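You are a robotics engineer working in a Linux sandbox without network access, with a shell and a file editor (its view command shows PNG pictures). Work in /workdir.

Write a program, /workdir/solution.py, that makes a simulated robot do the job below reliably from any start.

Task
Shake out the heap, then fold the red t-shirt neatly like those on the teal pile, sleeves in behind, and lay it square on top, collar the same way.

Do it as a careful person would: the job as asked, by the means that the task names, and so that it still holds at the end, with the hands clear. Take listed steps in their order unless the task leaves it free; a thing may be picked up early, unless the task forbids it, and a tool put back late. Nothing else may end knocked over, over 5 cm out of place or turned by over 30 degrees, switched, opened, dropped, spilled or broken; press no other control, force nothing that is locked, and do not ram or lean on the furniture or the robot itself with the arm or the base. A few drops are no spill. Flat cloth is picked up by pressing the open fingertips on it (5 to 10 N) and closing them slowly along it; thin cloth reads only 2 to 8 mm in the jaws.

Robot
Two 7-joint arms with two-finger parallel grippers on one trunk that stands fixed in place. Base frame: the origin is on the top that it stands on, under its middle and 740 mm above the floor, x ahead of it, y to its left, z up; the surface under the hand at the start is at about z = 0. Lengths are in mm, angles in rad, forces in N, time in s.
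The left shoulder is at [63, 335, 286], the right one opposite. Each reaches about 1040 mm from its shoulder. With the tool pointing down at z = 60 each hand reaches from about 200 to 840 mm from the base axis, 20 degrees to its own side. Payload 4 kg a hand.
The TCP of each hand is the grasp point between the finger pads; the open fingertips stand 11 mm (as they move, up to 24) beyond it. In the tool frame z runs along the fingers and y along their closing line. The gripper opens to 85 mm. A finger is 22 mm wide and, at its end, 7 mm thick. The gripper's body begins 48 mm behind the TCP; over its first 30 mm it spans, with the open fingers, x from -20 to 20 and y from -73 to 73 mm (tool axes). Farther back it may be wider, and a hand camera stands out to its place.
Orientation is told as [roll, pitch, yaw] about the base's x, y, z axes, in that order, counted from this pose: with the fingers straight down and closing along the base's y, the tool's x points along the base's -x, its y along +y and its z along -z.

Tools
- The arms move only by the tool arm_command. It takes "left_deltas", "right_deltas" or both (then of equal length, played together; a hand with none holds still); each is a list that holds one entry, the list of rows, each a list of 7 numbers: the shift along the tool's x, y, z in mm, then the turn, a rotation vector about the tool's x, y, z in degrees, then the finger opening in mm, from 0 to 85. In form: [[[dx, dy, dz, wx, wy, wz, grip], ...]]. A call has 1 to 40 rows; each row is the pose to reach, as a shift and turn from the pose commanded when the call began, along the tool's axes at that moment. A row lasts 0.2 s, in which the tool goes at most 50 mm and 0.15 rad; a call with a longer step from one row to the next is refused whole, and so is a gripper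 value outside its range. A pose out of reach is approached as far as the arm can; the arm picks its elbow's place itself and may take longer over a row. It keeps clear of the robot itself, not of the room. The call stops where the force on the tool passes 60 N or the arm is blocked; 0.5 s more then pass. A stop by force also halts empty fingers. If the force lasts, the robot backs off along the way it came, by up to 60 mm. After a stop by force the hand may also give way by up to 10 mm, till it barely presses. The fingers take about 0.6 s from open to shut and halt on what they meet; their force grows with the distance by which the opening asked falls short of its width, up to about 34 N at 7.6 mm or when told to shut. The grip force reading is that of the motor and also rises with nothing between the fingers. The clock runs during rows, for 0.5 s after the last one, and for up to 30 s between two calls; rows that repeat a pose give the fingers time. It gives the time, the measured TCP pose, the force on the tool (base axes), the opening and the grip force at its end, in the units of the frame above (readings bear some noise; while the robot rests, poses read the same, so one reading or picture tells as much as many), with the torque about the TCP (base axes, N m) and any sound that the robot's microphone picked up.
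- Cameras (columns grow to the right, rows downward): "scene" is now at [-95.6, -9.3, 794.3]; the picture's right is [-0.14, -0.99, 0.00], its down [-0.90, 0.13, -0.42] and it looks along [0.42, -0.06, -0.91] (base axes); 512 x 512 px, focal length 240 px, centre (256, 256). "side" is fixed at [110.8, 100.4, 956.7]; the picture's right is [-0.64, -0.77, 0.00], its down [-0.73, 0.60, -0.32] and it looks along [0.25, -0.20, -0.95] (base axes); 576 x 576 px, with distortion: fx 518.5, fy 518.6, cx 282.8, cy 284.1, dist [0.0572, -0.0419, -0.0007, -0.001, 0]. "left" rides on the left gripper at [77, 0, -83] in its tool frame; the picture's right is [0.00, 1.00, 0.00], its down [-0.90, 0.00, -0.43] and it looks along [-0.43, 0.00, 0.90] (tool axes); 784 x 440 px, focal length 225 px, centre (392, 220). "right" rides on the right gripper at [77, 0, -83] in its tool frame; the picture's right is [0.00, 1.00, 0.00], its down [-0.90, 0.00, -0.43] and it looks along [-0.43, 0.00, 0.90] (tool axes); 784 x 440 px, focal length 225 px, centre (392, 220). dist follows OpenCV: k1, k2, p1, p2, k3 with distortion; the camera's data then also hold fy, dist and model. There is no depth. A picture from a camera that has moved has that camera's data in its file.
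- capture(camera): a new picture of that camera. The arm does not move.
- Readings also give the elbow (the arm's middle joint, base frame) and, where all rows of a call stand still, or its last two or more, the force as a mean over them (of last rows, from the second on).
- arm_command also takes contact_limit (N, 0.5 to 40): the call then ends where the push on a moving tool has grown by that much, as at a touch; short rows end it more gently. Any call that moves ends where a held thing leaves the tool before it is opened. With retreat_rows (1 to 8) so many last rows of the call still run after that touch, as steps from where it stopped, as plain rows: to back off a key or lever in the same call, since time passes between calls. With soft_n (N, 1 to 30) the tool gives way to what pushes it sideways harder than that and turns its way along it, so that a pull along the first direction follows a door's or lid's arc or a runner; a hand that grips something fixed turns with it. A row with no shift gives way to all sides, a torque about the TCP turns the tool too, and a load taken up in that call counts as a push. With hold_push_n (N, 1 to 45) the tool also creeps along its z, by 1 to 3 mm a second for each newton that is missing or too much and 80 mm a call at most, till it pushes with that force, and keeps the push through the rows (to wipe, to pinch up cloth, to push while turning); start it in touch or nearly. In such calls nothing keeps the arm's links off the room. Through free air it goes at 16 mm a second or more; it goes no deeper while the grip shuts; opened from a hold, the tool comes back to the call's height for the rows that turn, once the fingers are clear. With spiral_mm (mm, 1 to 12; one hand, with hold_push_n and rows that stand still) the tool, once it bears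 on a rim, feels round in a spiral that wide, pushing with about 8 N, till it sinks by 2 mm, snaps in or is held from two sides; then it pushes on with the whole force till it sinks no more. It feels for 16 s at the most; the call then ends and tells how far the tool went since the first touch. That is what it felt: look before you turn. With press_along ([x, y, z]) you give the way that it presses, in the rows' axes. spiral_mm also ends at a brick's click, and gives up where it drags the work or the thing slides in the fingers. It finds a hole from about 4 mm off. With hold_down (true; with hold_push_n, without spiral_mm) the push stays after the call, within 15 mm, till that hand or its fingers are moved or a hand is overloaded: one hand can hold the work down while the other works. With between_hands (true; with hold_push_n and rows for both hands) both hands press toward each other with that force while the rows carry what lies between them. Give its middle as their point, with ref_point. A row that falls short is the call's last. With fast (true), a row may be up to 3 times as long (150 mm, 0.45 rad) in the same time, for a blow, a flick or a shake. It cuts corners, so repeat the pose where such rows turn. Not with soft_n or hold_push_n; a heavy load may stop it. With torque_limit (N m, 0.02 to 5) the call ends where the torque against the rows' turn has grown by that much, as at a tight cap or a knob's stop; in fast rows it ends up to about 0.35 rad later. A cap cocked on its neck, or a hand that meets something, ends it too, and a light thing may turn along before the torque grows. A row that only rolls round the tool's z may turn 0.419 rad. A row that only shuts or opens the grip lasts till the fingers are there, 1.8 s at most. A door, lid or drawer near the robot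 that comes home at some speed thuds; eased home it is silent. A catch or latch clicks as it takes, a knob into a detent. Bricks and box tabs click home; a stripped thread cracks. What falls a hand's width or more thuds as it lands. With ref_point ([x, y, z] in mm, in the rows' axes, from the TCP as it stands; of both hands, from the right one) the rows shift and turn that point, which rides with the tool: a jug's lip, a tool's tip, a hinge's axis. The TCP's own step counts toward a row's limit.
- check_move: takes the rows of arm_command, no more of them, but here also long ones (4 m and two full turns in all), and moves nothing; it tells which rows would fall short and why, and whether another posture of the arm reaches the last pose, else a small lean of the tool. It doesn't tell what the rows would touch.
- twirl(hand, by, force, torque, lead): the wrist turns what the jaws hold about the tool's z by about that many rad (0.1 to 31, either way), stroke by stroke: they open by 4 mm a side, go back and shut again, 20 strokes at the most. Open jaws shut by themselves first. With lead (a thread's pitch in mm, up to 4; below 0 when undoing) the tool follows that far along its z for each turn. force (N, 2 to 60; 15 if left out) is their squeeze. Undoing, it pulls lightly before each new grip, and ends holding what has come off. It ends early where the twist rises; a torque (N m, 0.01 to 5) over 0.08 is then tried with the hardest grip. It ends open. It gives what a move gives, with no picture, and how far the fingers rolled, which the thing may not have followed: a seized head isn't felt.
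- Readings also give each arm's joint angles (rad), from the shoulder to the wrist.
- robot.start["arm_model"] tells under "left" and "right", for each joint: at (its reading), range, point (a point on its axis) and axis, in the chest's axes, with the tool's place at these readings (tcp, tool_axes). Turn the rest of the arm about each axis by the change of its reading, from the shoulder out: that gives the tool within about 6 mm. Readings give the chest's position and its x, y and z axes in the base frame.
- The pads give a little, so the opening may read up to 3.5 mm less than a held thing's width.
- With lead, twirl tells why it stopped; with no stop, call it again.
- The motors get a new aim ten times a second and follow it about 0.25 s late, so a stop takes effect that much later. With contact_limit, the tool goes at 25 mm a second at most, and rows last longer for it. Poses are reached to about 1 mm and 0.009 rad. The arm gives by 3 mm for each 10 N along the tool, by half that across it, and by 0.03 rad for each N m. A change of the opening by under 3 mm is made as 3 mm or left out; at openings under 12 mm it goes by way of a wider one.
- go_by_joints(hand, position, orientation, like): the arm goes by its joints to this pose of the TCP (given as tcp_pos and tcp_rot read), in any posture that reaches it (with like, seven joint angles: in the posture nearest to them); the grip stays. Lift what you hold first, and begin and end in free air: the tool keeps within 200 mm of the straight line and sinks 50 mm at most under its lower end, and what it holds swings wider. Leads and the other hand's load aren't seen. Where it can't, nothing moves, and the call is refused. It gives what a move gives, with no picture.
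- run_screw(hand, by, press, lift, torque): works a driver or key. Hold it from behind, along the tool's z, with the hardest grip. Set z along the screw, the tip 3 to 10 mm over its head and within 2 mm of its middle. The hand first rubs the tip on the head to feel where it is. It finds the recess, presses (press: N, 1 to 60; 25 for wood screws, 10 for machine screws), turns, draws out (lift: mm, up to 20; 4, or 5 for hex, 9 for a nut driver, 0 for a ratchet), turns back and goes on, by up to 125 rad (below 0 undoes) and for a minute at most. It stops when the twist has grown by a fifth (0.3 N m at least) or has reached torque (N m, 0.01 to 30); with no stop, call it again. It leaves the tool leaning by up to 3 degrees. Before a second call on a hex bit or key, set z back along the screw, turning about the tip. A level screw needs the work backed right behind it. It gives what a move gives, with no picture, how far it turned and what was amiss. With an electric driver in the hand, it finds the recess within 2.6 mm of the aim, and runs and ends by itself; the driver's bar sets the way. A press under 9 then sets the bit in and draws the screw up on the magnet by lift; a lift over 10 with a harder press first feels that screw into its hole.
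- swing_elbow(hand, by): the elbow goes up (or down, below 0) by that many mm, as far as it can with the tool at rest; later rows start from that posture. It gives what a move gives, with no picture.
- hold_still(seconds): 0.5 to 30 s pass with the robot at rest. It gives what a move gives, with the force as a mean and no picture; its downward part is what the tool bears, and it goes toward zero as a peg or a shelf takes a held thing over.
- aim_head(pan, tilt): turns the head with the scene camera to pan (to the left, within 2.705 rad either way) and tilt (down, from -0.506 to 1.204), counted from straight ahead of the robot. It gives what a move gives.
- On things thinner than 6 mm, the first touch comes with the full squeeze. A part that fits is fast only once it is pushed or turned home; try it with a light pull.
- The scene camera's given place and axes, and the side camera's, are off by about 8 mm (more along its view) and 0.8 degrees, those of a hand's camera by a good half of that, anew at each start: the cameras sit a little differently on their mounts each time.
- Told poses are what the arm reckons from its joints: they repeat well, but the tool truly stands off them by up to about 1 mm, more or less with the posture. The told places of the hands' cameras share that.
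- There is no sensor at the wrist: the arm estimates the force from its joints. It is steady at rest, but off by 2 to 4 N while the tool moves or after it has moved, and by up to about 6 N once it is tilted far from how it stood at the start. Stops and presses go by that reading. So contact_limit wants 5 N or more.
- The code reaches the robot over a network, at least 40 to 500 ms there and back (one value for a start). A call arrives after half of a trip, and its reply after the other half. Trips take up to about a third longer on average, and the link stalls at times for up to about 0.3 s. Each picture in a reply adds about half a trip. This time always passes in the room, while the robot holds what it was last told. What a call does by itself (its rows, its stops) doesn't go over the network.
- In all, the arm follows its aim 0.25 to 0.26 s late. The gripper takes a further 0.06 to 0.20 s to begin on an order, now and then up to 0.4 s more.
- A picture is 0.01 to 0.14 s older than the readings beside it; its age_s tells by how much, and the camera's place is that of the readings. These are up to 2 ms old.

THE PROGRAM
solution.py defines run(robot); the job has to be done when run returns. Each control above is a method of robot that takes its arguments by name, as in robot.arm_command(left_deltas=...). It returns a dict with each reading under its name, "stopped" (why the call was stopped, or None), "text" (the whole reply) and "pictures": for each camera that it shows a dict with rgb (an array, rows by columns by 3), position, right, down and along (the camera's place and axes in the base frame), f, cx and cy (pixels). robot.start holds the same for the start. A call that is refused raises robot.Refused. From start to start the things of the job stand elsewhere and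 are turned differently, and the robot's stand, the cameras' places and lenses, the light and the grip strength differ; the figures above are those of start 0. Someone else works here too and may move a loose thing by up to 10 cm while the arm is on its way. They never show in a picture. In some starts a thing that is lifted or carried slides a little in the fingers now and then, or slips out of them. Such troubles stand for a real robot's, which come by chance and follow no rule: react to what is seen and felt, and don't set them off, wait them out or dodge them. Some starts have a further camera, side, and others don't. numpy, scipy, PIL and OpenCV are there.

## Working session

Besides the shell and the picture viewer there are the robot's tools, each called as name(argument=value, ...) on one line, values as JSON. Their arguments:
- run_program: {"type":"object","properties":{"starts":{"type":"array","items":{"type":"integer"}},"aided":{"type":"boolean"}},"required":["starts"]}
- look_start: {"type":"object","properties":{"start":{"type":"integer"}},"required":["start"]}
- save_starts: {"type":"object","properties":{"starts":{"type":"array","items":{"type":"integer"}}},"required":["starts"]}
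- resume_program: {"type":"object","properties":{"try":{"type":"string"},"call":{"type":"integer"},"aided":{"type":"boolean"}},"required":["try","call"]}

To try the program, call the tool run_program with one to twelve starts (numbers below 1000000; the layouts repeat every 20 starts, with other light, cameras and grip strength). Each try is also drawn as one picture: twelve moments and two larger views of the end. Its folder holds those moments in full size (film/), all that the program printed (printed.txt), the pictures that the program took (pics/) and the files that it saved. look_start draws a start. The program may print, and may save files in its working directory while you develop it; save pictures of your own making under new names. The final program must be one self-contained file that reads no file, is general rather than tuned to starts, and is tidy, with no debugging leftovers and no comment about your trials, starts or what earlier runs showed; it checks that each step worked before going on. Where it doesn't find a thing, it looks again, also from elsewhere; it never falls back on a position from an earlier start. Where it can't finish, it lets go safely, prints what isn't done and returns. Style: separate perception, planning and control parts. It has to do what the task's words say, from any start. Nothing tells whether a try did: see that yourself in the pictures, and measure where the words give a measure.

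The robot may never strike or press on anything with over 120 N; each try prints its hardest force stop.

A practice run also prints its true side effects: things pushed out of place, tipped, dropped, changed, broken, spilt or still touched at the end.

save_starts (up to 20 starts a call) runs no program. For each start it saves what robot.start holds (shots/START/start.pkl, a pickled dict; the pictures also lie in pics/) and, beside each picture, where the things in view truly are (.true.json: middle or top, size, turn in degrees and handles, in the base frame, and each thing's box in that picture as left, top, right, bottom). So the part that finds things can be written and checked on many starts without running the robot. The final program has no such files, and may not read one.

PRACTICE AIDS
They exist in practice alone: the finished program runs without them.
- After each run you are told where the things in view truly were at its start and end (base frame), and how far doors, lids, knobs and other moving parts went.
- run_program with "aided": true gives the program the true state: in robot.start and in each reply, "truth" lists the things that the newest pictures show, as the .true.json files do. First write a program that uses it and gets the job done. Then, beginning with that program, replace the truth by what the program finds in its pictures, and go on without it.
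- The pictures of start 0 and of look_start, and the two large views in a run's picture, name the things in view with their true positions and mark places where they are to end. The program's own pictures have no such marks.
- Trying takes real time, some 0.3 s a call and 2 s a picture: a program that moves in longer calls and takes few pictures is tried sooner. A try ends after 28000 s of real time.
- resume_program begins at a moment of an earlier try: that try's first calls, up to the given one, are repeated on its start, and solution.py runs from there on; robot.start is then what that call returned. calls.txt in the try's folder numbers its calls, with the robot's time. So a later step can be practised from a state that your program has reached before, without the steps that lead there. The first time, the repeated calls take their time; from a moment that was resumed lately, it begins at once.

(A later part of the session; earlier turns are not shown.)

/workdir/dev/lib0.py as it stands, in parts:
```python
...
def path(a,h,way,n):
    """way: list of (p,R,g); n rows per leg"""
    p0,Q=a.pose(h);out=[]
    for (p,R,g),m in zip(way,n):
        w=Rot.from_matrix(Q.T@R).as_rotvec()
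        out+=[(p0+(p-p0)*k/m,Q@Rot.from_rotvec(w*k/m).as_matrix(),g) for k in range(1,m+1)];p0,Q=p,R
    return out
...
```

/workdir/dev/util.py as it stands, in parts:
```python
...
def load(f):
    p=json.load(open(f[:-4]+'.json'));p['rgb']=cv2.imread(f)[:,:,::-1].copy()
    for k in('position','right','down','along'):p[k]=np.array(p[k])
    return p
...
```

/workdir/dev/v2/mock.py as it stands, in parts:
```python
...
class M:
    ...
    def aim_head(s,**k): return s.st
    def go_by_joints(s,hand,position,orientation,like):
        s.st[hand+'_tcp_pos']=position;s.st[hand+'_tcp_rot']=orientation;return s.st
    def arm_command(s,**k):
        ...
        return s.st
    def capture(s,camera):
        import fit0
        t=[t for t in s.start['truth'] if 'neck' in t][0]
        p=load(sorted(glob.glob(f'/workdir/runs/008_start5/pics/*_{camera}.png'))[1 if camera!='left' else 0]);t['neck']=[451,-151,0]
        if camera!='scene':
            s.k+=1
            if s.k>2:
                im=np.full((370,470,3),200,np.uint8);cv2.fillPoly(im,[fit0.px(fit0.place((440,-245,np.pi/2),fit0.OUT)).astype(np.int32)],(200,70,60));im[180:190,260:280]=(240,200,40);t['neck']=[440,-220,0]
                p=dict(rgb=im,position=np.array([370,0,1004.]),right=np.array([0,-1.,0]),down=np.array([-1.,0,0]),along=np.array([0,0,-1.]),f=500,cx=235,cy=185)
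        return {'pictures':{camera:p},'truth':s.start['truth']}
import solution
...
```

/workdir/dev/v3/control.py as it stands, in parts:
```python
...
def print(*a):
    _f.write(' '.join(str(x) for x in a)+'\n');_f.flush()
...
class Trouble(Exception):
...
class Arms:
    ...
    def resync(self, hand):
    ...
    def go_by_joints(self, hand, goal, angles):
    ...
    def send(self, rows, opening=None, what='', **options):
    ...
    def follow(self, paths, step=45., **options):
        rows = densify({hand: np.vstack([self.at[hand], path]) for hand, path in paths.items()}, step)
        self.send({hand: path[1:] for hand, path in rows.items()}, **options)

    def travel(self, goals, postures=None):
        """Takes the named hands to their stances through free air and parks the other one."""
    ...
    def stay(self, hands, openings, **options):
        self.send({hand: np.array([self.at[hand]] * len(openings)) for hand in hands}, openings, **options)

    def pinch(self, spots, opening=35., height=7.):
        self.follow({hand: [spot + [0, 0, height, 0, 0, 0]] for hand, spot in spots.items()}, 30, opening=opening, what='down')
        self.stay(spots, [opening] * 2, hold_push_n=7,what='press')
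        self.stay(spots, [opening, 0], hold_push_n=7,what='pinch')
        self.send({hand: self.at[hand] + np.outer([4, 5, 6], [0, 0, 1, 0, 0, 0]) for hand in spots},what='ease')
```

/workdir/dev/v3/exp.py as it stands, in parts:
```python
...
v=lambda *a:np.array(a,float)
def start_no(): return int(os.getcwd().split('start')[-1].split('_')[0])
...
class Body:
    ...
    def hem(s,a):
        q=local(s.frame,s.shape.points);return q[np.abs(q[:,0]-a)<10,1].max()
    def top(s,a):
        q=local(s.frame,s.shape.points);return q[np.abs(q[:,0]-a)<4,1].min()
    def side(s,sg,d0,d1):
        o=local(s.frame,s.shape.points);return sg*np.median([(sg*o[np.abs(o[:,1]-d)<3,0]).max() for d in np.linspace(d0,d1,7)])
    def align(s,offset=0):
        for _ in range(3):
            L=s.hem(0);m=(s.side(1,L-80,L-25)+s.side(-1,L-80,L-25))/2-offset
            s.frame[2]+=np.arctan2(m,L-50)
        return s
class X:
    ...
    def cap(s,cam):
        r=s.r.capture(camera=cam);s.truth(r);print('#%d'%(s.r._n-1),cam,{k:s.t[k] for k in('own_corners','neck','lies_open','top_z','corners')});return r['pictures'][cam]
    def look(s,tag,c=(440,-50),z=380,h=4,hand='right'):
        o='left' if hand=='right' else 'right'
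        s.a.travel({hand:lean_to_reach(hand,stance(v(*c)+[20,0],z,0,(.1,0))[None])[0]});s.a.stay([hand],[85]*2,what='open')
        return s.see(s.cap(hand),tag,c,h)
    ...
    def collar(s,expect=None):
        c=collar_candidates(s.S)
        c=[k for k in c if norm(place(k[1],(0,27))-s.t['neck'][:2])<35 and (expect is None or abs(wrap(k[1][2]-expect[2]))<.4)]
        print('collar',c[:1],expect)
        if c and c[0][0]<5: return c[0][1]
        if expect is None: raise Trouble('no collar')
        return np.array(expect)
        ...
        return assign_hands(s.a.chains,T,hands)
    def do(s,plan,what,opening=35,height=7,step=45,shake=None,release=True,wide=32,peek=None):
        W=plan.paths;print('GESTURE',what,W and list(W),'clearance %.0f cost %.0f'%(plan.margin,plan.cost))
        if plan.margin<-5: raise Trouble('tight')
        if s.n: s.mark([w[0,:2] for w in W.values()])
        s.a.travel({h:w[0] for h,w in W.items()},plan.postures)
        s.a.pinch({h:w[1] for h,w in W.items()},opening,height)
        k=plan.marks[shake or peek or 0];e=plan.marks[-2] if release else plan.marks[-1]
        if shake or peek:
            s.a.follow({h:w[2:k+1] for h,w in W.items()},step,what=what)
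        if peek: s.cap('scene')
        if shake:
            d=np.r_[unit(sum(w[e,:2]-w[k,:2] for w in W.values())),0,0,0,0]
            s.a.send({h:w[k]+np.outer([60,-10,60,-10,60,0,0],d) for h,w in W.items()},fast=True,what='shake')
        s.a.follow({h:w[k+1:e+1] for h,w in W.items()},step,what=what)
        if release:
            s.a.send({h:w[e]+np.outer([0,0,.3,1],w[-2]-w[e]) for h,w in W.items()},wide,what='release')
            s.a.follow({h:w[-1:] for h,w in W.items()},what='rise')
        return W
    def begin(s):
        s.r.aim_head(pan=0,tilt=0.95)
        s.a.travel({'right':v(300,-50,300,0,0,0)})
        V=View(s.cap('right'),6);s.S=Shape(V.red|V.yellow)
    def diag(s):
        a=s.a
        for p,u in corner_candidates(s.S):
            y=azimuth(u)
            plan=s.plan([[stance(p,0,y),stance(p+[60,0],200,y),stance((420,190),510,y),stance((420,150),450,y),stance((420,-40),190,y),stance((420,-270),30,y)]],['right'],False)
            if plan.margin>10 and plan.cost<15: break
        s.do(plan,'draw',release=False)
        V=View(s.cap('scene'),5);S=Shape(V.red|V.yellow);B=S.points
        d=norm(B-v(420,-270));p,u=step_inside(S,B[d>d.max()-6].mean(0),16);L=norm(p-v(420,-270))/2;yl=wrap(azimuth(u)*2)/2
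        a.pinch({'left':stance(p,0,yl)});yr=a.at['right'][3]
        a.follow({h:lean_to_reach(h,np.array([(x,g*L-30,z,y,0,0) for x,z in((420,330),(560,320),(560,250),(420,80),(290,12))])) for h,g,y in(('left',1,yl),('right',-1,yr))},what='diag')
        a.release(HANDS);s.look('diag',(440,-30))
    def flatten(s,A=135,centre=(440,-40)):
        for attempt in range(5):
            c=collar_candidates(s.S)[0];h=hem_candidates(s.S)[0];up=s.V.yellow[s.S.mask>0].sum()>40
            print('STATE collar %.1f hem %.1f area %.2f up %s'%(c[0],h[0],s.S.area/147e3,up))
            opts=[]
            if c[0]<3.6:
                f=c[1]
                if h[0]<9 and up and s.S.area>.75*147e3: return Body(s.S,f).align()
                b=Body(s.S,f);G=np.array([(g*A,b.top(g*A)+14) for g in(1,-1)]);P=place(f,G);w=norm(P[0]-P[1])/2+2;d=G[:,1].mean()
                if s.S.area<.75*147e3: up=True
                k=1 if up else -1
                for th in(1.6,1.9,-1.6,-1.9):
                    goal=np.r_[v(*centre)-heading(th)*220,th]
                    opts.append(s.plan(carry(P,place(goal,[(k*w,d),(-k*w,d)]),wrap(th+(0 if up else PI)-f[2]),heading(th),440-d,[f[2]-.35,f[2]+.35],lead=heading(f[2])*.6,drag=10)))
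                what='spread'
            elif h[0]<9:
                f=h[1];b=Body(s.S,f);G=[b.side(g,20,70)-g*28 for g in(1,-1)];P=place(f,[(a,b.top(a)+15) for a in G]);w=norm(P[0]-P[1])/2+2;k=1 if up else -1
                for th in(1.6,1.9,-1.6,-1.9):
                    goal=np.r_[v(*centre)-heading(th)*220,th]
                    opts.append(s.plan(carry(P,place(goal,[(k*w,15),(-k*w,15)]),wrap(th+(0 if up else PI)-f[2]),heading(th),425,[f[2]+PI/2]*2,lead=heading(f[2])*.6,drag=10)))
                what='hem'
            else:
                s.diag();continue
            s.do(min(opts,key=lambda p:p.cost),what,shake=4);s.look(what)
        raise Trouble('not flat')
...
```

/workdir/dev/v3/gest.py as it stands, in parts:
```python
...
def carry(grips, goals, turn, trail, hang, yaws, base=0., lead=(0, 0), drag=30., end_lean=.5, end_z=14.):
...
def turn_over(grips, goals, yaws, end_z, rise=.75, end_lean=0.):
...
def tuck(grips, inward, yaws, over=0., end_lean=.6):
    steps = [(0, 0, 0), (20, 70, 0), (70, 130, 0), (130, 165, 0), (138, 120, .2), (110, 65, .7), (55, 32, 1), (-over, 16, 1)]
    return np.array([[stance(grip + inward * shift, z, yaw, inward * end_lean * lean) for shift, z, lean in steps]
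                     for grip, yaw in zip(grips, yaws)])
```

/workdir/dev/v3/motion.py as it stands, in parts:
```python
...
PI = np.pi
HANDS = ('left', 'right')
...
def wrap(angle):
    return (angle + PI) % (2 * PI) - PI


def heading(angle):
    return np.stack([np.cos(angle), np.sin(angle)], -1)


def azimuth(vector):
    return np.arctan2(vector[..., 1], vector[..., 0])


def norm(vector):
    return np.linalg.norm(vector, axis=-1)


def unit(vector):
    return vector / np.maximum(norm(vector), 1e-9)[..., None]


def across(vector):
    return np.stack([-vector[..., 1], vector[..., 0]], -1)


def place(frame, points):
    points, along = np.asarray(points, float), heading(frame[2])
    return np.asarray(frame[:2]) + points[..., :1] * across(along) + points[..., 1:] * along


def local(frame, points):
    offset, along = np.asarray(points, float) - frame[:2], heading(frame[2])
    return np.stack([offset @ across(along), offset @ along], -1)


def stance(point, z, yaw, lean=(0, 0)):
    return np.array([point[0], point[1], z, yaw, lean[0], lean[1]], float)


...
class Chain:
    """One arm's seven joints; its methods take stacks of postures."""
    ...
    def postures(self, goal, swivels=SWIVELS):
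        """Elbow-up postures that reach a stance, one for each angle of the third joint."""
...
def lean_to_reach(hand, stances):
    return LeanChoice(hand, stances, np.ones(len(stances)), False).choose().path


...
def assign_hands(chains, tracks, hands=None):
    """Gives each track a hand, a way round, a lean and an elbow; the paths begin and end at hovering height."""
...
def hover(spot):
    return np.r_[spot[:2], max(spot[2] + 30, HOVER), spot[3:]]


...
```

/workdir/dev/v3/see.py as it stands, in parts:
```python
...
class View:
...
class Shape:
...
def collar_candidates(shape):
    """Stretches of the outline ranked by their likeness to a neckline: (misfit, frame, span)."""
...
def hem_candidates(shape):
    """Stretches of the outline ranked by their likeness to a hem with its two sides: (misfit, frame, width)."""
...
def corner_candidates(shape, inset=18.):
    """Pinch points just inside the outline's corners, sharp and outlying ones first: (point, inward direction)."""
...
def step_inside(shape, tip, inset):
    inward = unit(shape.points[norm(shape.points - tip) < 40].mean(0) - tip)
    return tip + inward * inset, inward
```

View /workdir/tmp/o.jpg

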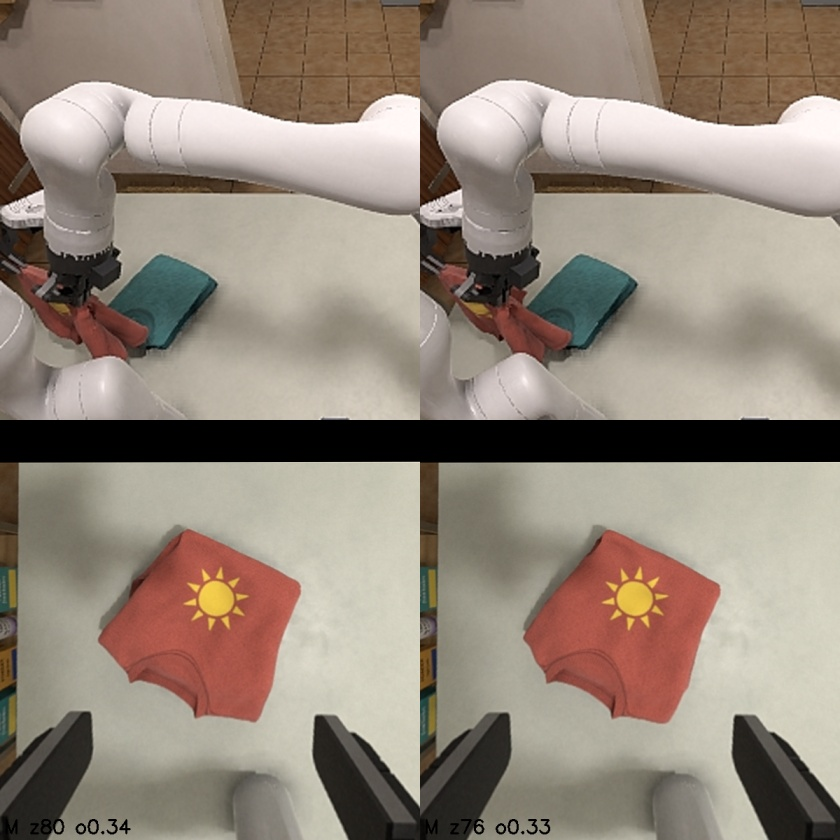

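```bash
cd /workdir; cat > dev/v3/piles.py <<'E'
import json,glob,numpy as np
PILES={}
for n in range(20):
    for f in glob.glob(f'/workdir/shots/{n}/pics/*.true.json'):
        for t in json.load(open(f))['things']:
            if 'neck' not in t and t['centre'][2]>25: PILES[n]=(t['centre'][0],t['centre'][1],t['yaw'])
PILES.update({0:(342,458,103),3:(334,429,110),6:(341,444,86),16:(352,387,107),17:(351,417,64),18:(346,386,108)})
E
cat > tmp/t2.py <<'E'
import sys,pickle,time;sys.path.insert(0,'/workdir/dev/v3')
from gest import *
from piles import PILES
s=pickle.load(open('/workdir/shots/3/start.pkl','rb'));ch={h:Chain(h,s) for h in HANDS}
np.set_printoptions(precision=2,suppress=True,linewidth=150)
for n,(x,y,yaw) in sorted(PILES.items()):
    pa=np.radians(yaw+90);pu=heading(pa);g=np.r_[[x,y]+pu*114,pa+PI];out=[]
    av=across(heading(g[2]));sg=np.sign(av@([x,y]-np.array([400,0])))
    for s_ in (sg,-sg):
      best=None
      for dth in (0,.8,-.8):
        f=np.r_[[430,0]-heading(g[2]+dth)*110,g[2]+dth]
        T=carry(place(f,[(s_*86,45),(s_*86,205)]),place(g,[(s_*90,45),(s_*90,205)]),-dth,-s_*av,335,[f[2]]*2,base=42,drag=10,end_z=22,end_lean=.3)
        p=assign_hands(ch,T)
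        if best is None or p.cost<best.cost: best=p
      T=tuck(place(g,[(-s_*90,45),(-s_*90,205)]),s_*av,[g[2]]*2);T[...,2]+=42;q=assign_hands(ch,T)
      out.append('full m%.0f c%.0f lean %s | tuck m%.0f c%.0f'%(best.margin,best.cost,best.paths and [round(w[-2,4:]@(-s_*av),2).item() for w in best.paths.values()],q.margin,q.cost))
    print(n,(x,y,yaw),*out,sep='   ')
E
python3 tmp/t2.py
```

```text
0   (342, 458, 103)   full m47 c19 lean [-0.69, 0.3] | tuck m45 c7   full m-50 c695 lean [0.33, 0.3] | tuck m-50 c551
1   (298.0, -350.0, -110.0)   full m35 c8 lean [0.41, -0.26] | tuck m37 c3   full m33 c21 lean [0.35, 0.38] | tuck m12 c66
2   (449.0, -285.0, -29.0)   full m67 c6 lean [-0.26, 0.3] | tuck m32 c9   full m28 c23 lean [0.39, 0.18] | tuck m91 c22
3   (334, 429, 110)   full m45 c13 lean [-0.56, 0.3] | tuck m47 c4   full m-50 c514 lean [0.38, 0.3] | tuck m13 c125
4   (335.0, 443.0, 99.0)   full m46 c18 lean [-0.52, 0.3] | tuck m40 c7   full m-50 c657 lean [0.34, 0.3] | tuck m-50 c534
5   (343.0, 419.0, 72.0)   full m38 c19 lean [0.36, -0.69] | tuck m31 c8   full m-363 c10038 lean [0.5, 0.3] | tuck m-50 c598
6   (341, 444, 86)   full m46 c20 lean [-0.7, 0.3] | tuck m30 c8   full m-316 c7893 lean [0.4, 0.3] | tuck m-50 c620
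7   (344.0, 374.0, 118.0)   full m34 c10 lean [-0.17, 0.4] | tuck m47 c3   full m37 c19 lean [0.42, 0.3] | tuck m24 c30
8   (459.0, -317.0, -26.0)   full m52 c9 lean [-0.29, 0.3] | tuck m33 c11   full m-50 c456 lean [0.37, 0.15] | tuck m43 c29
9   (488.0, -411.0, -35.0)   full m44 c18 lean [-0.65, 0.3] | tuck m45 c13   full m-inf cinf lean None | tuck m-50 c644
10   (356.0, 338.0, 70.0)   full m46 c13 lean [-0.5, 0.3] | tuck m34 c4   full m-50 c503 lean [0.4, 0.3] | tuck m23 c57
11   (440.0, -305.0, -33.0)   full m67 c7 lean [-0.27, 0.3] | tuck m32 c11   full m40 c48 lean [0.39, 0.05] | tuck m86 c27
12   (351.0, 407.0, 118.0)   full m50 c9 lean [-0.38, 0.3] | tuck m37 c4   full m38 c34 lean [0.42, 0.3] | tuck m29 c36
13   (296.0, -418.0, -99.0)   full m36 c15 lean [0.43, -0.57] | tuck m25 c11   full m-50 c529 lean [0.3, 0.47] | tuck m-50 c519
14   (347.0, 346.0, 64.0)   full m36 c13 lean [0.36, -0.5] | tuck m25 c9   full m-50 c516 lean [-0.11, 0.51] | tuck m-50 c458
16   (352, 387, 107)   full m45 c9 lean [-0.32, 0.3] | tuck m45 c3   full m37 c52 lean [0.45, 0.3] | tuck m40 c37
17   (351, 417, 64)   full m39 c20 lean [0.3, -0.7] | tuck m21 c15   full m-326 c8295 lean [-0.25, 0.41] | tuck m-50 c592
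18   (346, 386, 108)   full m44 c8 lean [-0.32, 0.29] | tuck m49 c3   full m37 c45 lean [0.45, 0.3] | tuck m34 c37
19   (362.0, 350.0, 69.0)   full m46 c13 lean [-0.5, 0.3] | tuck m34 c4   full m-50 c529 lean [0.4, 0.3] | tuck m33 c87
```

```bash
cd /workdir; grep -v '^      q' runs/010_start16/log.txt | cut -c1-170 | head -32; grep -h "left the" runs/0*/log.txt | cut -c1-200; grep -h STATE runs/010*/log.txt | head -40
```

```text
['flipx', 'overx', 'Ux', 'Fx']
#2 joints real 10.6 clk 9.2  l [470, 470, 234] F[1, -1, 1] w85.2/0.2 r [434, -328, 260] F[0, 0, 0] w85.2/0.1
#3 joints real 11.3 clk 19.2  l [470, 470, 234] F[1, -1, 1] w85.2/0.0 r [300, -50, 324] F[1, -1, 0] w85.2/0.1
#4 right {'own_corners': [[259.0, -56.0, 2.0], [198.0, -61.0, 2.0], [144.0, 42.0, 1.0], [239.0, -130.0, 1.0]], 'neck': [101.0, -47.0, 9.0], 'lies_open': 0.2, 'top_z': 109
GESTURE draw ['right'] clearance 15 cost 12
   travel 1 margin inf
#5 travel 12 real 12.1 clk 22.9  l [470, 470, 234] F[1, -1, 1] w85.2/0.2 r [90, -14, 29] F[2, 1, 1] w35.1/0.0
#6 press 2 real 11.9 clk 23.9  l [470, 470, 234] F[1, -1, 1] w85.2/0.0 r [89, -15, 28] F[2, 1, 1] w35.1/0.0
#7 pinch 2 real 28.2 clk 26.0  l [470, 470, 234] F[1, -1, 1] w85.2/0.1 r [89, -13, 26] F[4, 3, 6] w0.0/16.4
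#8 ease 3 real 16.0 clk 27.2  l [470, 470, 234] F[1, -1, 1] w85.2/0.0 r [88, -14, 30] F[1, 1, -1] w0.0/16.1
#9 draw 40 real 33.8 clk 36.7  l [470, 470, 234] F[1, -1, 1] w85.2/0.1 r [420, -270, 55] F[2, 1, 0] w0.0/16.7
#10 scene {'own_corners': [[259.0, -56.0, 2.0], [198.0, -61.0, 2.0], [142.0, 42.0, 1.0], [239.0, -130.0, 1.0]], 'neck': [100.0, -47.0, 9.0], 'lies_open': 0.2, 'top_z': 10
   travel 1 margin inf
#11 travel 19 real 10.2 clk 41.5  l [136, 13, 31] F[-1, 0, 3] w35.1/0.0 r [420, -270, 54] F[2, 1, 0] w0.0/16.4
#12 press 2 real 13.2 clk 42.5  l [137, 14, 29] F[-1, 0, 4] w35.1/1.0 r [420, -270, 54] F[2, 1, 0] w0.0/16.0
#13 pinch 2 real 26.4 clk 44.8  l [137, 14, 28] F[0, -1, 5] w2.7/19.4 r [420, -270, 54] F[2, 1, 0] w0.0/15.7
#14 ease 3 real 15.2 clk 46.1  l [136, 14, 32] F[1, 0, 0] w2.7/19.8 r [420, -270, 54] F[2, 1, 0] w0.0/16.4
#15 diag 26 real 70.9 clk 52.1  l [290, 171, 37] F[1, 0, 0] w2.7/20.2 r [292, -229, 36] F[1, -1, 0] w0.0/16.3
#16 release 4 real 24.1 clk 54.7  l [290, 171, 77] F[1, -1, 0] w32.1/0.0 r [295, -228, 74] F[2, 0, -1] w32.1/0.0
   travel 1 margin inf
#17 travel 12 real 4.6 clk 58.5  l [470, 469, 234] F[0, -2, 1] w85.2/0.0 r [457, -30, 403] F[3, -1, 0] w85.2/0.0
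#18 right {'own_corners': [[359.0, 75.0, 2.0], [568.0, 188.0, 2.0], [288.0, 195.0, 2.0], [351.0, 196.0, 1.0]], 'neck': [485.0, 243.0, 20.0], 'lies_open': 0.28, 'top_z': 5
STATE collar 3.5 hem 19.0 area 0.26 up False
Traceback (most recent call last):
  File "solution.py", line 5, in run
    try: main(robot)
         ~~~~^^^^^^^
  File "solution.py", line 13, in main
    x.begin();x.diag();b=x.flatten(135 if n%3 else 150);done=0
                         ~~~~~~~~~^^^^^^^^^^^^^^^^^^^^^
  File "/workdir/dev/v2/exp.py", line 97, in flatten
    b=Body(s.S,f);G=np.array([(g*A,b.top(g*A)+14) for g in(1,-1)]);P=place(f,G);w=norm(P[0]-P[1])/2+2;d=G[:,1].mean()
#21 rows 9 real 18.6 clk 67.0 stopped in row 3 (right hand): the held thing left the tool; the commanded pose is now the measured one l [439, 90, 447] F[1, 2, 0] w3.6/22.5 r [440, -150, 448] F[0, 0, 0
#20 rows 17 real 70.6 clk 71.9 stopped in row 16 (right hand): the held thing left the tool; the commanded pose is now the measured one l [389, 101, 413] F[0, 1, -2] w2.1/36.1 r [392, -129, 413] F[0, 
STATE collar 1.6 hem 20.4 area 0.65 up True
STATE collar 2.3 hem 2.7 area 0.87 up True
STATE collar 1.9 hem 19.5 area 0.60 up True
STATE collar 3.0 hem 3.6 area 0.92 up True
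STATE collar 4.9 hem 3.0 area 0.63 up True
STATE collar 5.1 hem 22.0 area 0.63 up False
STATE collar 6.0 hem 10.6 area 0.58 up False
STATE collar 2.4 hem 13.5 area 0.51 up True
STATE collar 3.5 hem 19.0 area 0.26 up False
STATE collar 2.1 hem 20.4 area 0.60 up True
STATE collar 2.4 hem 2.7 area 0.88 up True
STATE collar 5.1 hem 19.6 area 0.59 up False
STATE collar 6.0 hem 8.5 area 0.65 up False
STATE collar 1.7 hem 2.9 area 0.93 up True
STATE collar 4.8 hem 17.7 area 0.54 up False
STATE collar 5.4 hem 14.0 area 0.57 up True
STATE collar 2.9 hem 19.4 area 0.57 up True
STATE collar 2.7 hem 2.5 area 0.86 up True
STATE collar 1.5 hem 20.2 area 0.68 up True
STATE collar 2.7 hem 3.4 area 0.91 up True
STATE collar 5.9 hem 6.2 area 0.70 up False
STATE collar 2.3 hem 2.5 area 0.90 up True
STATE collar 2.8 hem 20.3 area 0.60 up False
STATE collar 2.1 hem 4.5 area 0.95 up False
STATE collar 5.9 hem 2.6 area 0.78 up True
STATE collar 2.0 hem 19.4 area 0.60 up True
STATE collar 2.2 hem 3.0 area 0.83 up True
```

View /workdir/runs/010_start16/film.png

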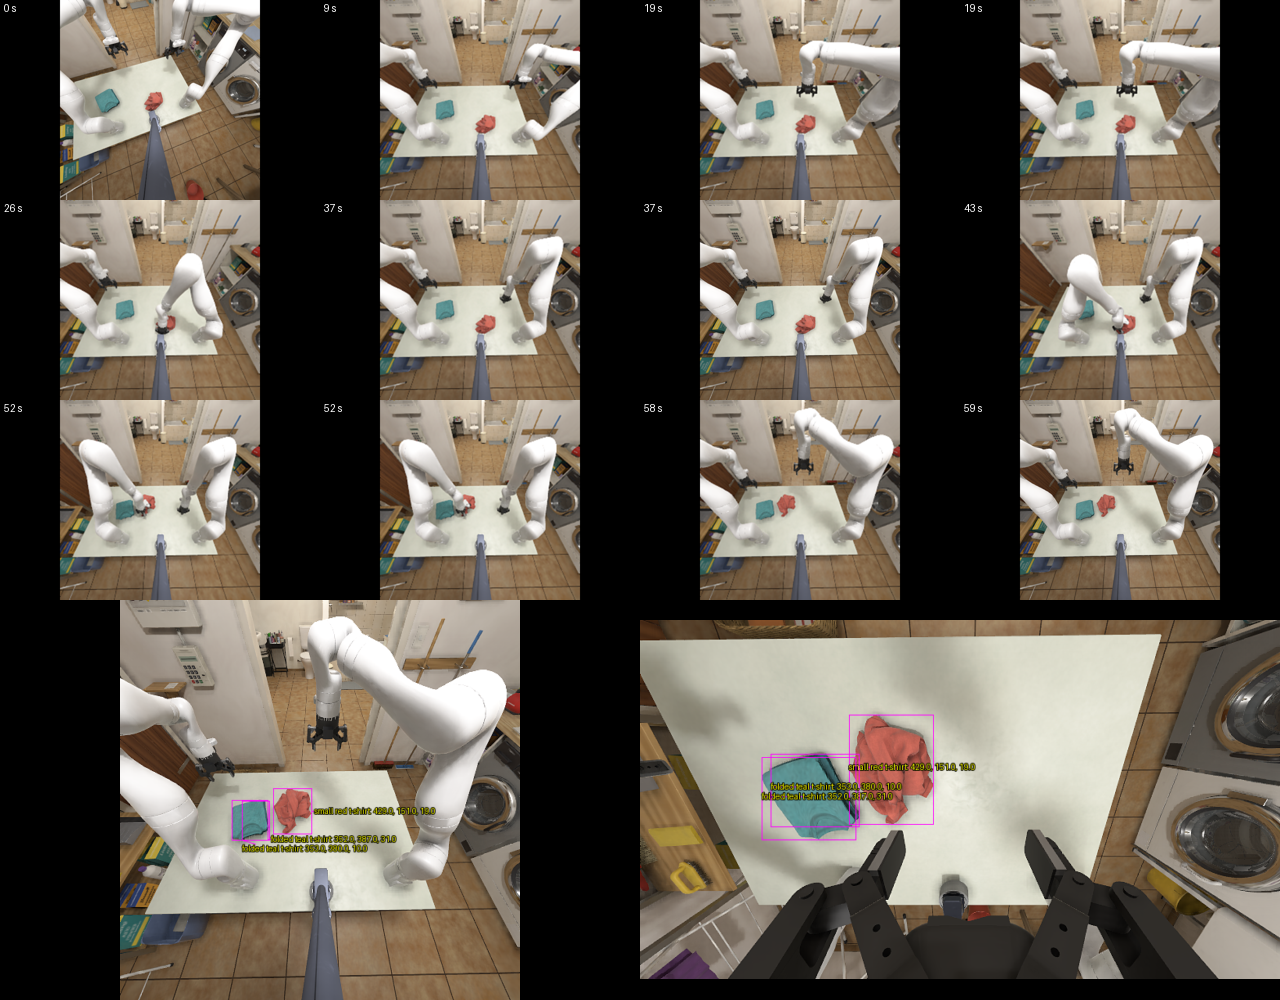

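```bash
cd /workdir; python3 - <<'E'
s=open('dev/v3/exp.py').read()
a=s.index('    def begin');b=s.index('def pop')
s=s[:a]+'''    def begin(s):
        s.r.aim_head(pan=0,tilt=0.95);s.heap(v(200,-50))
    def heap(s,c):
        m=True
        for o in(v(90,-90),v(90,90)):
            s.a.travel({'right':lean_to_reach('right',stance(c+o,300,0)[None])[0]});V=View(s.cap('right'),4);m=m&(V.red|V.yellow)
        s.S=Shape(m)
    def letgo(s):
        a=s.a
        for h in HANDS: a.resync(h)
        held=[h for h in HANDS if a.opening[h]==0]
        if held:
            a.follow({h:lean_to_reach(h,np.array([np.r_[a.at[h][:2],min(a.at[h][2],90),a.at[h][3],0,0]])) for h in held},what='lower');a.stay(held,[35]*3)
        a.follow({h:[hover(a.at[h])] for h in HANDS},what='up')
    def diag(s):
        a=s.a
        for p,u in corner_candidates(s.S):
            y=azimuth(u)
            plan=s.plan([[stance(p,0,y),stance(p+[60,0],200,y),stance((420,190),510,y),stance((420,150),450,y),stance((420,-40),190,y),stance((420,-270),30,y)]],['right'],False)
            if plan.margin>10 and plan.cost<15 and all(norm(p-q)>25 for q in s.tried): break
        s.tried.append(p)
        s.do(plan,'draw',release=False)
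        V=View(s.cap('scene'),5);S=Shape(V.red|V.yellow);B=S.points
        d=norm(B-v(420,-270));p,u=step_inside(S,B[d>d.max()-6].mean(0),16);L=norm(p-v(420,-270))/2;yl=wrap(azimuth(u)*2)/2
        sp=stance(p,0,yl);a.go_by_joints('left',hover(sp),a.chains['left'].postures(hover(sp),[-.3])[0])
        a.pinch({'left':sp});yr=a.at['right'][3]
        a.follow({h:lean_to_reach(h,np.array([(x,g*L-30,z,y,0,0) for x,z in((420,330),(560,320),(560,250),(420,80),(290,12))])) for h,g,y in(('left',1,yl),('right',-1,yr))},what='diag')
        s.held=np.array([a.at[h][:2] for h in HANDS])
        a.send({h:a.at[h]+np.outer([0,0,12,40,80,110],[0,0,1,0,0,0]) for h in HANDS},32,what='release');return 'diag'
    def lay(s,P,th0,hang,inset,yaws,flips,centre,what):
        w=norm(P[0]-P[1])/2+2;opts=[]
        for k in flips:
          for th in(1.6,1.9,-1.6,-1.9):
            goal=np.r_[v(*centre)-heading(th)*220,th]
            opts.append(s.plan(carry(P,place(goal,[(k*w,inset),(-k*w,inset)]),wrap(th+(0 if k>0 else PI)-th0),heading(th),hang,yaws,lead=heading(th0)*.6,drag=10)))
        W=s.do(min(opts,key=lambda p:p.cost),what,shake=4);s.held=np.array([w[-3,:2] for w in W.values()]);return what
    def flatten(s,A=128,centre=(440,-40),need_up=False):
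        s.tried=[];s.held=None;what='start'
        for attempt in range(8):
          try:
            if attempt: s.look(what)
            c=collar_candidates(s.S)[0];h=hem_candidates(s.S)[0];up=s.V.yellow[s.S.mask>0].sum()>40 if attempt else False;area=s.S.area/147e3
            print('STATE collar %.1f hem %.1f area %.2f up %s'%(c[0],h[0],area,up))
            if area<.45 or s.held is None:
                if attempt: s.heap(s.S.points.mean(0))
                what=s.diag()
            elif c[0]<3.6 and h[0]<9 and area>.8 and (up or not need_up): return Body(s.S,c[1]).align(),up
            elif c[0]<3.6 and not (area>.8 and h[0]<9):
                f=c[1];b=Body(s.S,f);G=np.array([(g*A,b.top(g*A)+14) for g in(1,-1)]);d=G[:,1].mean()
                what=s.lay(place(f,G),f[2],440-d,d,[f[2]-.35,f[2]+.35],[1],centre,'spread')
            elif h[0]<9:
                f=h[1];b=Body(s.S,f);G=[b.side(g,20,70)-g*24 for g in(1,-1)]
                what=s.lay(place(f,[(a,b.top(a)+14) for a in G]),f[2],425,15,[f[2]+PI/2]*2,[1 if up else -1],centre,'hem')
            else:
                C=corner_candidates(s.S,16);n=across(unit(s.held[1]-s.held[0]))
                far=max(C,key=lambda k:abs((k[0]-s.held[0])@n));ends=[min(C,key=lambda k:norm(k[0]-p)) for p in s.held];o=min(ends,key=lambda k:abs(norm(k[0]-far[0])-330))
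                P=np.array([far[0],o[0]]);u=across(unit(P[1]-P[0]))
                if u@(s.S.points.mean(0)-P[0])<0: P=P[::-1];u=-u
                what=s.lay(P,azimuth(u),450,0,[azimuth(u)+PI/2]*2,[1],centre,'corners')
          except Trouble as e:
            print('TROUBLE',e);s.letgo();what='trouble'
        raise Trouble('not flat')

'''+s[b:]
open('dev/v3/exp.py','w').write(s)
c=open('dev/v3/control.py').read()
c=c.replace("def pinch(self, spots, opening=35., height=7.):","def pinch(self, spots, opening=35., height=7., push=7):").replace("hold_push_n=7","hold_push_n=push")
c+='''        if any(self.state[hand + '_grip_width'] < .6 for hand in spots):
            raise Trouble('the fingers closed on nothing')
'''
open('dev/v3/control.py','w').write(c)
s=open('dev/v3/exp.py').read()
s=s.replace("peek=None):","peek=None,push=7):").replace("W.items()},opening,height)","W.items()},opening,height,push)")
open('dev/v3/exp.py','w').write(s)
m=open('dev/v2/mock.py').read()
m=m.replace("s.st[hand+'_tcp_rot']=orientation;return","s.st[hand+'_tcp_rot']=orientation;s.st[hand+'_joint angles']=like;return").replace("if s.k>2:","if s.k>3:")
m=m.replace("    def capture(s,camera):","    def capture(s,camera):\n        if camera=='left': camera='right'")
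m=m.replace("return {'pictures':{camera:p}","return {'pictures':{camera:p,'left':p}")
open('dev/v3/mock.py','w').write(m)
E
cat > solution.py <<'E'
import sys; sys.path.insert(0,'/workdir/dev/v3')
from exp import *
from exp import print
from piles import PILES
def run(robot):
    try: main(robot)
    except Exception: print(traceback.format_exc())
VAR={0:('I',40,45,7),3:('I',55,50,10),4:('I',70,52,10),6:('I',45,38,10),
     5:('II',40,55,7),17:('II',50,60,9),7:('II',40,55,7),10:('II',50,60,9),12:('II',35,50,7),14:('II',40,60,7),16:('II',45,55,9),18:('II',35,55,9)}
def main(robot):
    x=X(robot);n=start_no();kind,op,dp,push=VAR[n];print(VAR[n])
    px_,py_,yaw=PILES[n];pc=v(px_,py_);pa=np.radians(yaw+90);pu=heading(pa);g=np.r_[pc+pu*114,pa+PI]
    x.begin();b,up=x.flatten(need_up=kind=='I')
    f=b.frame;th=f[2];dv=heading(th);av=across(dv);L=b.hem(0)
    if kind=='II':
        e=[b.side(s,210,280)-s*20 for s in(1,-1)]
        if up:
            opts=[]
            for t2 in(th,th+.5,th-.5,th+1,th-1):
                goal=np.r_[v(430,-30)-heading(t2)*110,t2]
                opts.append(x.plan(carry(place(f,[(a,L/2+2) for a in e]),place(goal,[(a*1.01,L/2-8) for a in e]),t2-th,-heading(t2),215,[th+PI/2]*2,drag=25,lead=-dv*1.2)))
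            k=int(np.argmin([p.cost+abs(i) for i,p in enumerate(opts)]));x.do(opts[k],'M')
        else:
            G=np.array([(s*120,b.top(s*120)+14) for s in(1,-1)]);R=G.copy();R[:,1]=L+8-G[:,1]
            x.do(x.plan(turn_over(place(f,G),place(f,R),[th+PI/2]*2,[18,18],rise=.8,end_lean=.5)),'H')
        x.look('half');f=x.collar();b=Body(x.S,f);f=b.frame;f[2]-=np.arctan2(b.hem(110)-b.hem(-110),220)*-1*.5;th=f[2];L=b.hem(0)
        gav=across(heading(g[2]));sg=np.sign(gav@(pc-v(400,0)));o=(229-L)/2
        T=carry(place(f,[(sg*88,dp),(sg*88,b.hem(sg*88)-20)]),place(g,[(sg*82,dp+o-1),(sg*82,b.hem(sg*88)-19+o)]),wrap(g[2]-th),-sg*gav,330,[th]*2,base=42,drag=15,end_z=16,end_lean=.5,lead=-sg*across(heading(th))*.8)
        x.do(x.plan(T),'full',opening=op,push=push,wide=36,peek=4)
        x.look('full',pc-[0,60],z=300,h=48,hand='left');f=x.collar(g);b=Body(x.S,f);th=f[2]
        a=b.side(sg,70,190)-sg*182;T=tuck(place(f,[(a,dp),(a,b.hem(a)-20)]),sg*across(heading(th)),[th]*2);T[...,2]+=42
        x.do(x.plan(T),'tuck',opening=op,push=push,wide=36,height=10)
        x.look('tuck',pc,z=280,h=55,hand='left');return
    sg=1 if av[0]>0 else -1
    P=place(f,[(sg*86,b.top(sg*86)+22),(sg*86,b.hem(sg*86)-20)]);Q=P+np.outer([-1,1],dv)*2
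    x.do(x.plan(carry(P,Q-sg*av*172,0,sg*av,335,[th]*2,lead=-sg*av*.1,end_lean=.6)),'flip')
    x.look('flip');b=Body(x.S,x.collar(f));f=b.frame;th=f[2]
    L=b.hem(0);e=b.side(sg,L-70,L-20);F=v(b.side(-sg,100,160),b.side(-sg,L-80,L-25))+sg*182
    q=local(f,x.S.outline);q=q[(q[:,1]>60)&(q[:,1]<215)];t1=q[(q@v(sg,-.3)).argmax()];t2=q[(q@v(sg,1.2)-1e3*(sg*q[:,0]<175)).argmax()]
    u=unit(t2-t1);sl=t1+u*24+across(u)*sg*10
    G=np.array([sl,(e-sg*14,b.hem(e-sg*25)-18)]);R=G.copy();R[:,0]=2*F-G[:,0]+sg*v(22,8)
    x.do(x.plan(turn_over(place(f,G),place(f,R),[th+sg*.5,th],[20,12],end_lean=.6)),'over',step=35,opening=28)
    x.look('over');b=Body(x.S,x.collar(f));f=b.frame;th=f[2]
    L=b.hem(0);m=[(b.side(1,d,d+40)+b.side(-1,d,d+40))/2 for d in(60,L-70)]
    G=v((66,34),(-66,34));R=v((m[1]+66,L-26),(m[1]-66,L-26))
    x.do(x.plan(turn_over(place(f,G),place(f,R),[th+PI/2]*2,[28,28],rise=.8,end_lean=.5)),'H',opening=40,height=8,wide=36)
    x.look('H',place(f,(0,330)),z=260,h=15)
    cd=th;q=local((0,0,cd+PI),x.S.points);a0=np.median(q[:,0]);h=np.r_[place((0,0,cd+PI),(a0,q[:,1].min())),cd+PI]
    T=carry(place(h,[(o,dp) for o in(66,-66)]),place(g,[(o,dp-8) for o in(66,-66)]),wrap(g[2]-h[2]),-pu,185,[h[2]+PI/2]*2,base=42,drag=10,lead=-heading(cd),end_z=26,end_lean=.5)
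    x.do(x.plan(T),'C',opening=op,height=14,wide=42,push=push,peek=4)
    x.look('C',pc,z=280,h=55,hand='left')
E
for n in 0 10; do python3 dev/v3/mock.py $n; grep -E "GESTURE|STATE|TROUB|REF|Error|line" tmp/m_start$n/log.txt | cut -c1-150; done
```

```text
STATE collar 1.4 hem 18.2 area 0.60 up False
GESTURE draw ['right'] clearance 70 cost 5
STATE collar 1.4 hem 18.2 area 0.60 up True
GESTURE spread ['right', 'left'] clearance 42 cost 8
STATE collar 0.8 hem 1.1 area 1.02 up True
GESTURE flip ['right', 'left'] clearance 34 cost 10
GESTURE over ['right', 'left'] clearance -7 cost 119
  File "/workdir/solution.py", line 6, in run
  File "/workdir/solution.py", line 42, in main
  File "/workdir/dev/v3/exp.py", line 64, in do
STATE collar 1.4 hem 18.2 area 0.60 up False
GESTURE draw ['right'] clearance 70 cost 5
STATE collar 1.4 hem 18.2 area 0.60 up True
GESTURE spread ['right', 'left'] clearance 42 cost 8
STATE collar 0.8 hem 1.1 area 1.02 up True
GESTURE M ['right', 'left'] clearance 72 cost 2
GESTURE full ['right', 'left'] clearance 39 cost 26
  File "/workdir/solution.py", line 6, in run
  File "/workdir/solution.py", line 30, in main
  File "/workdir/dev/v3/exp.py", line 13, in __init__
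    ...<5 lines>...
    ...<2 lines>...
IndexError: index -1 is out of bounds for axis 0 with size 0
```

```bash
cd /workdir; sed -i 's/,220)\*-1\*\.5;/,220)*.6;/' solution.py; grep -c '220)\*\.6' solution.py
```

```text
1
```

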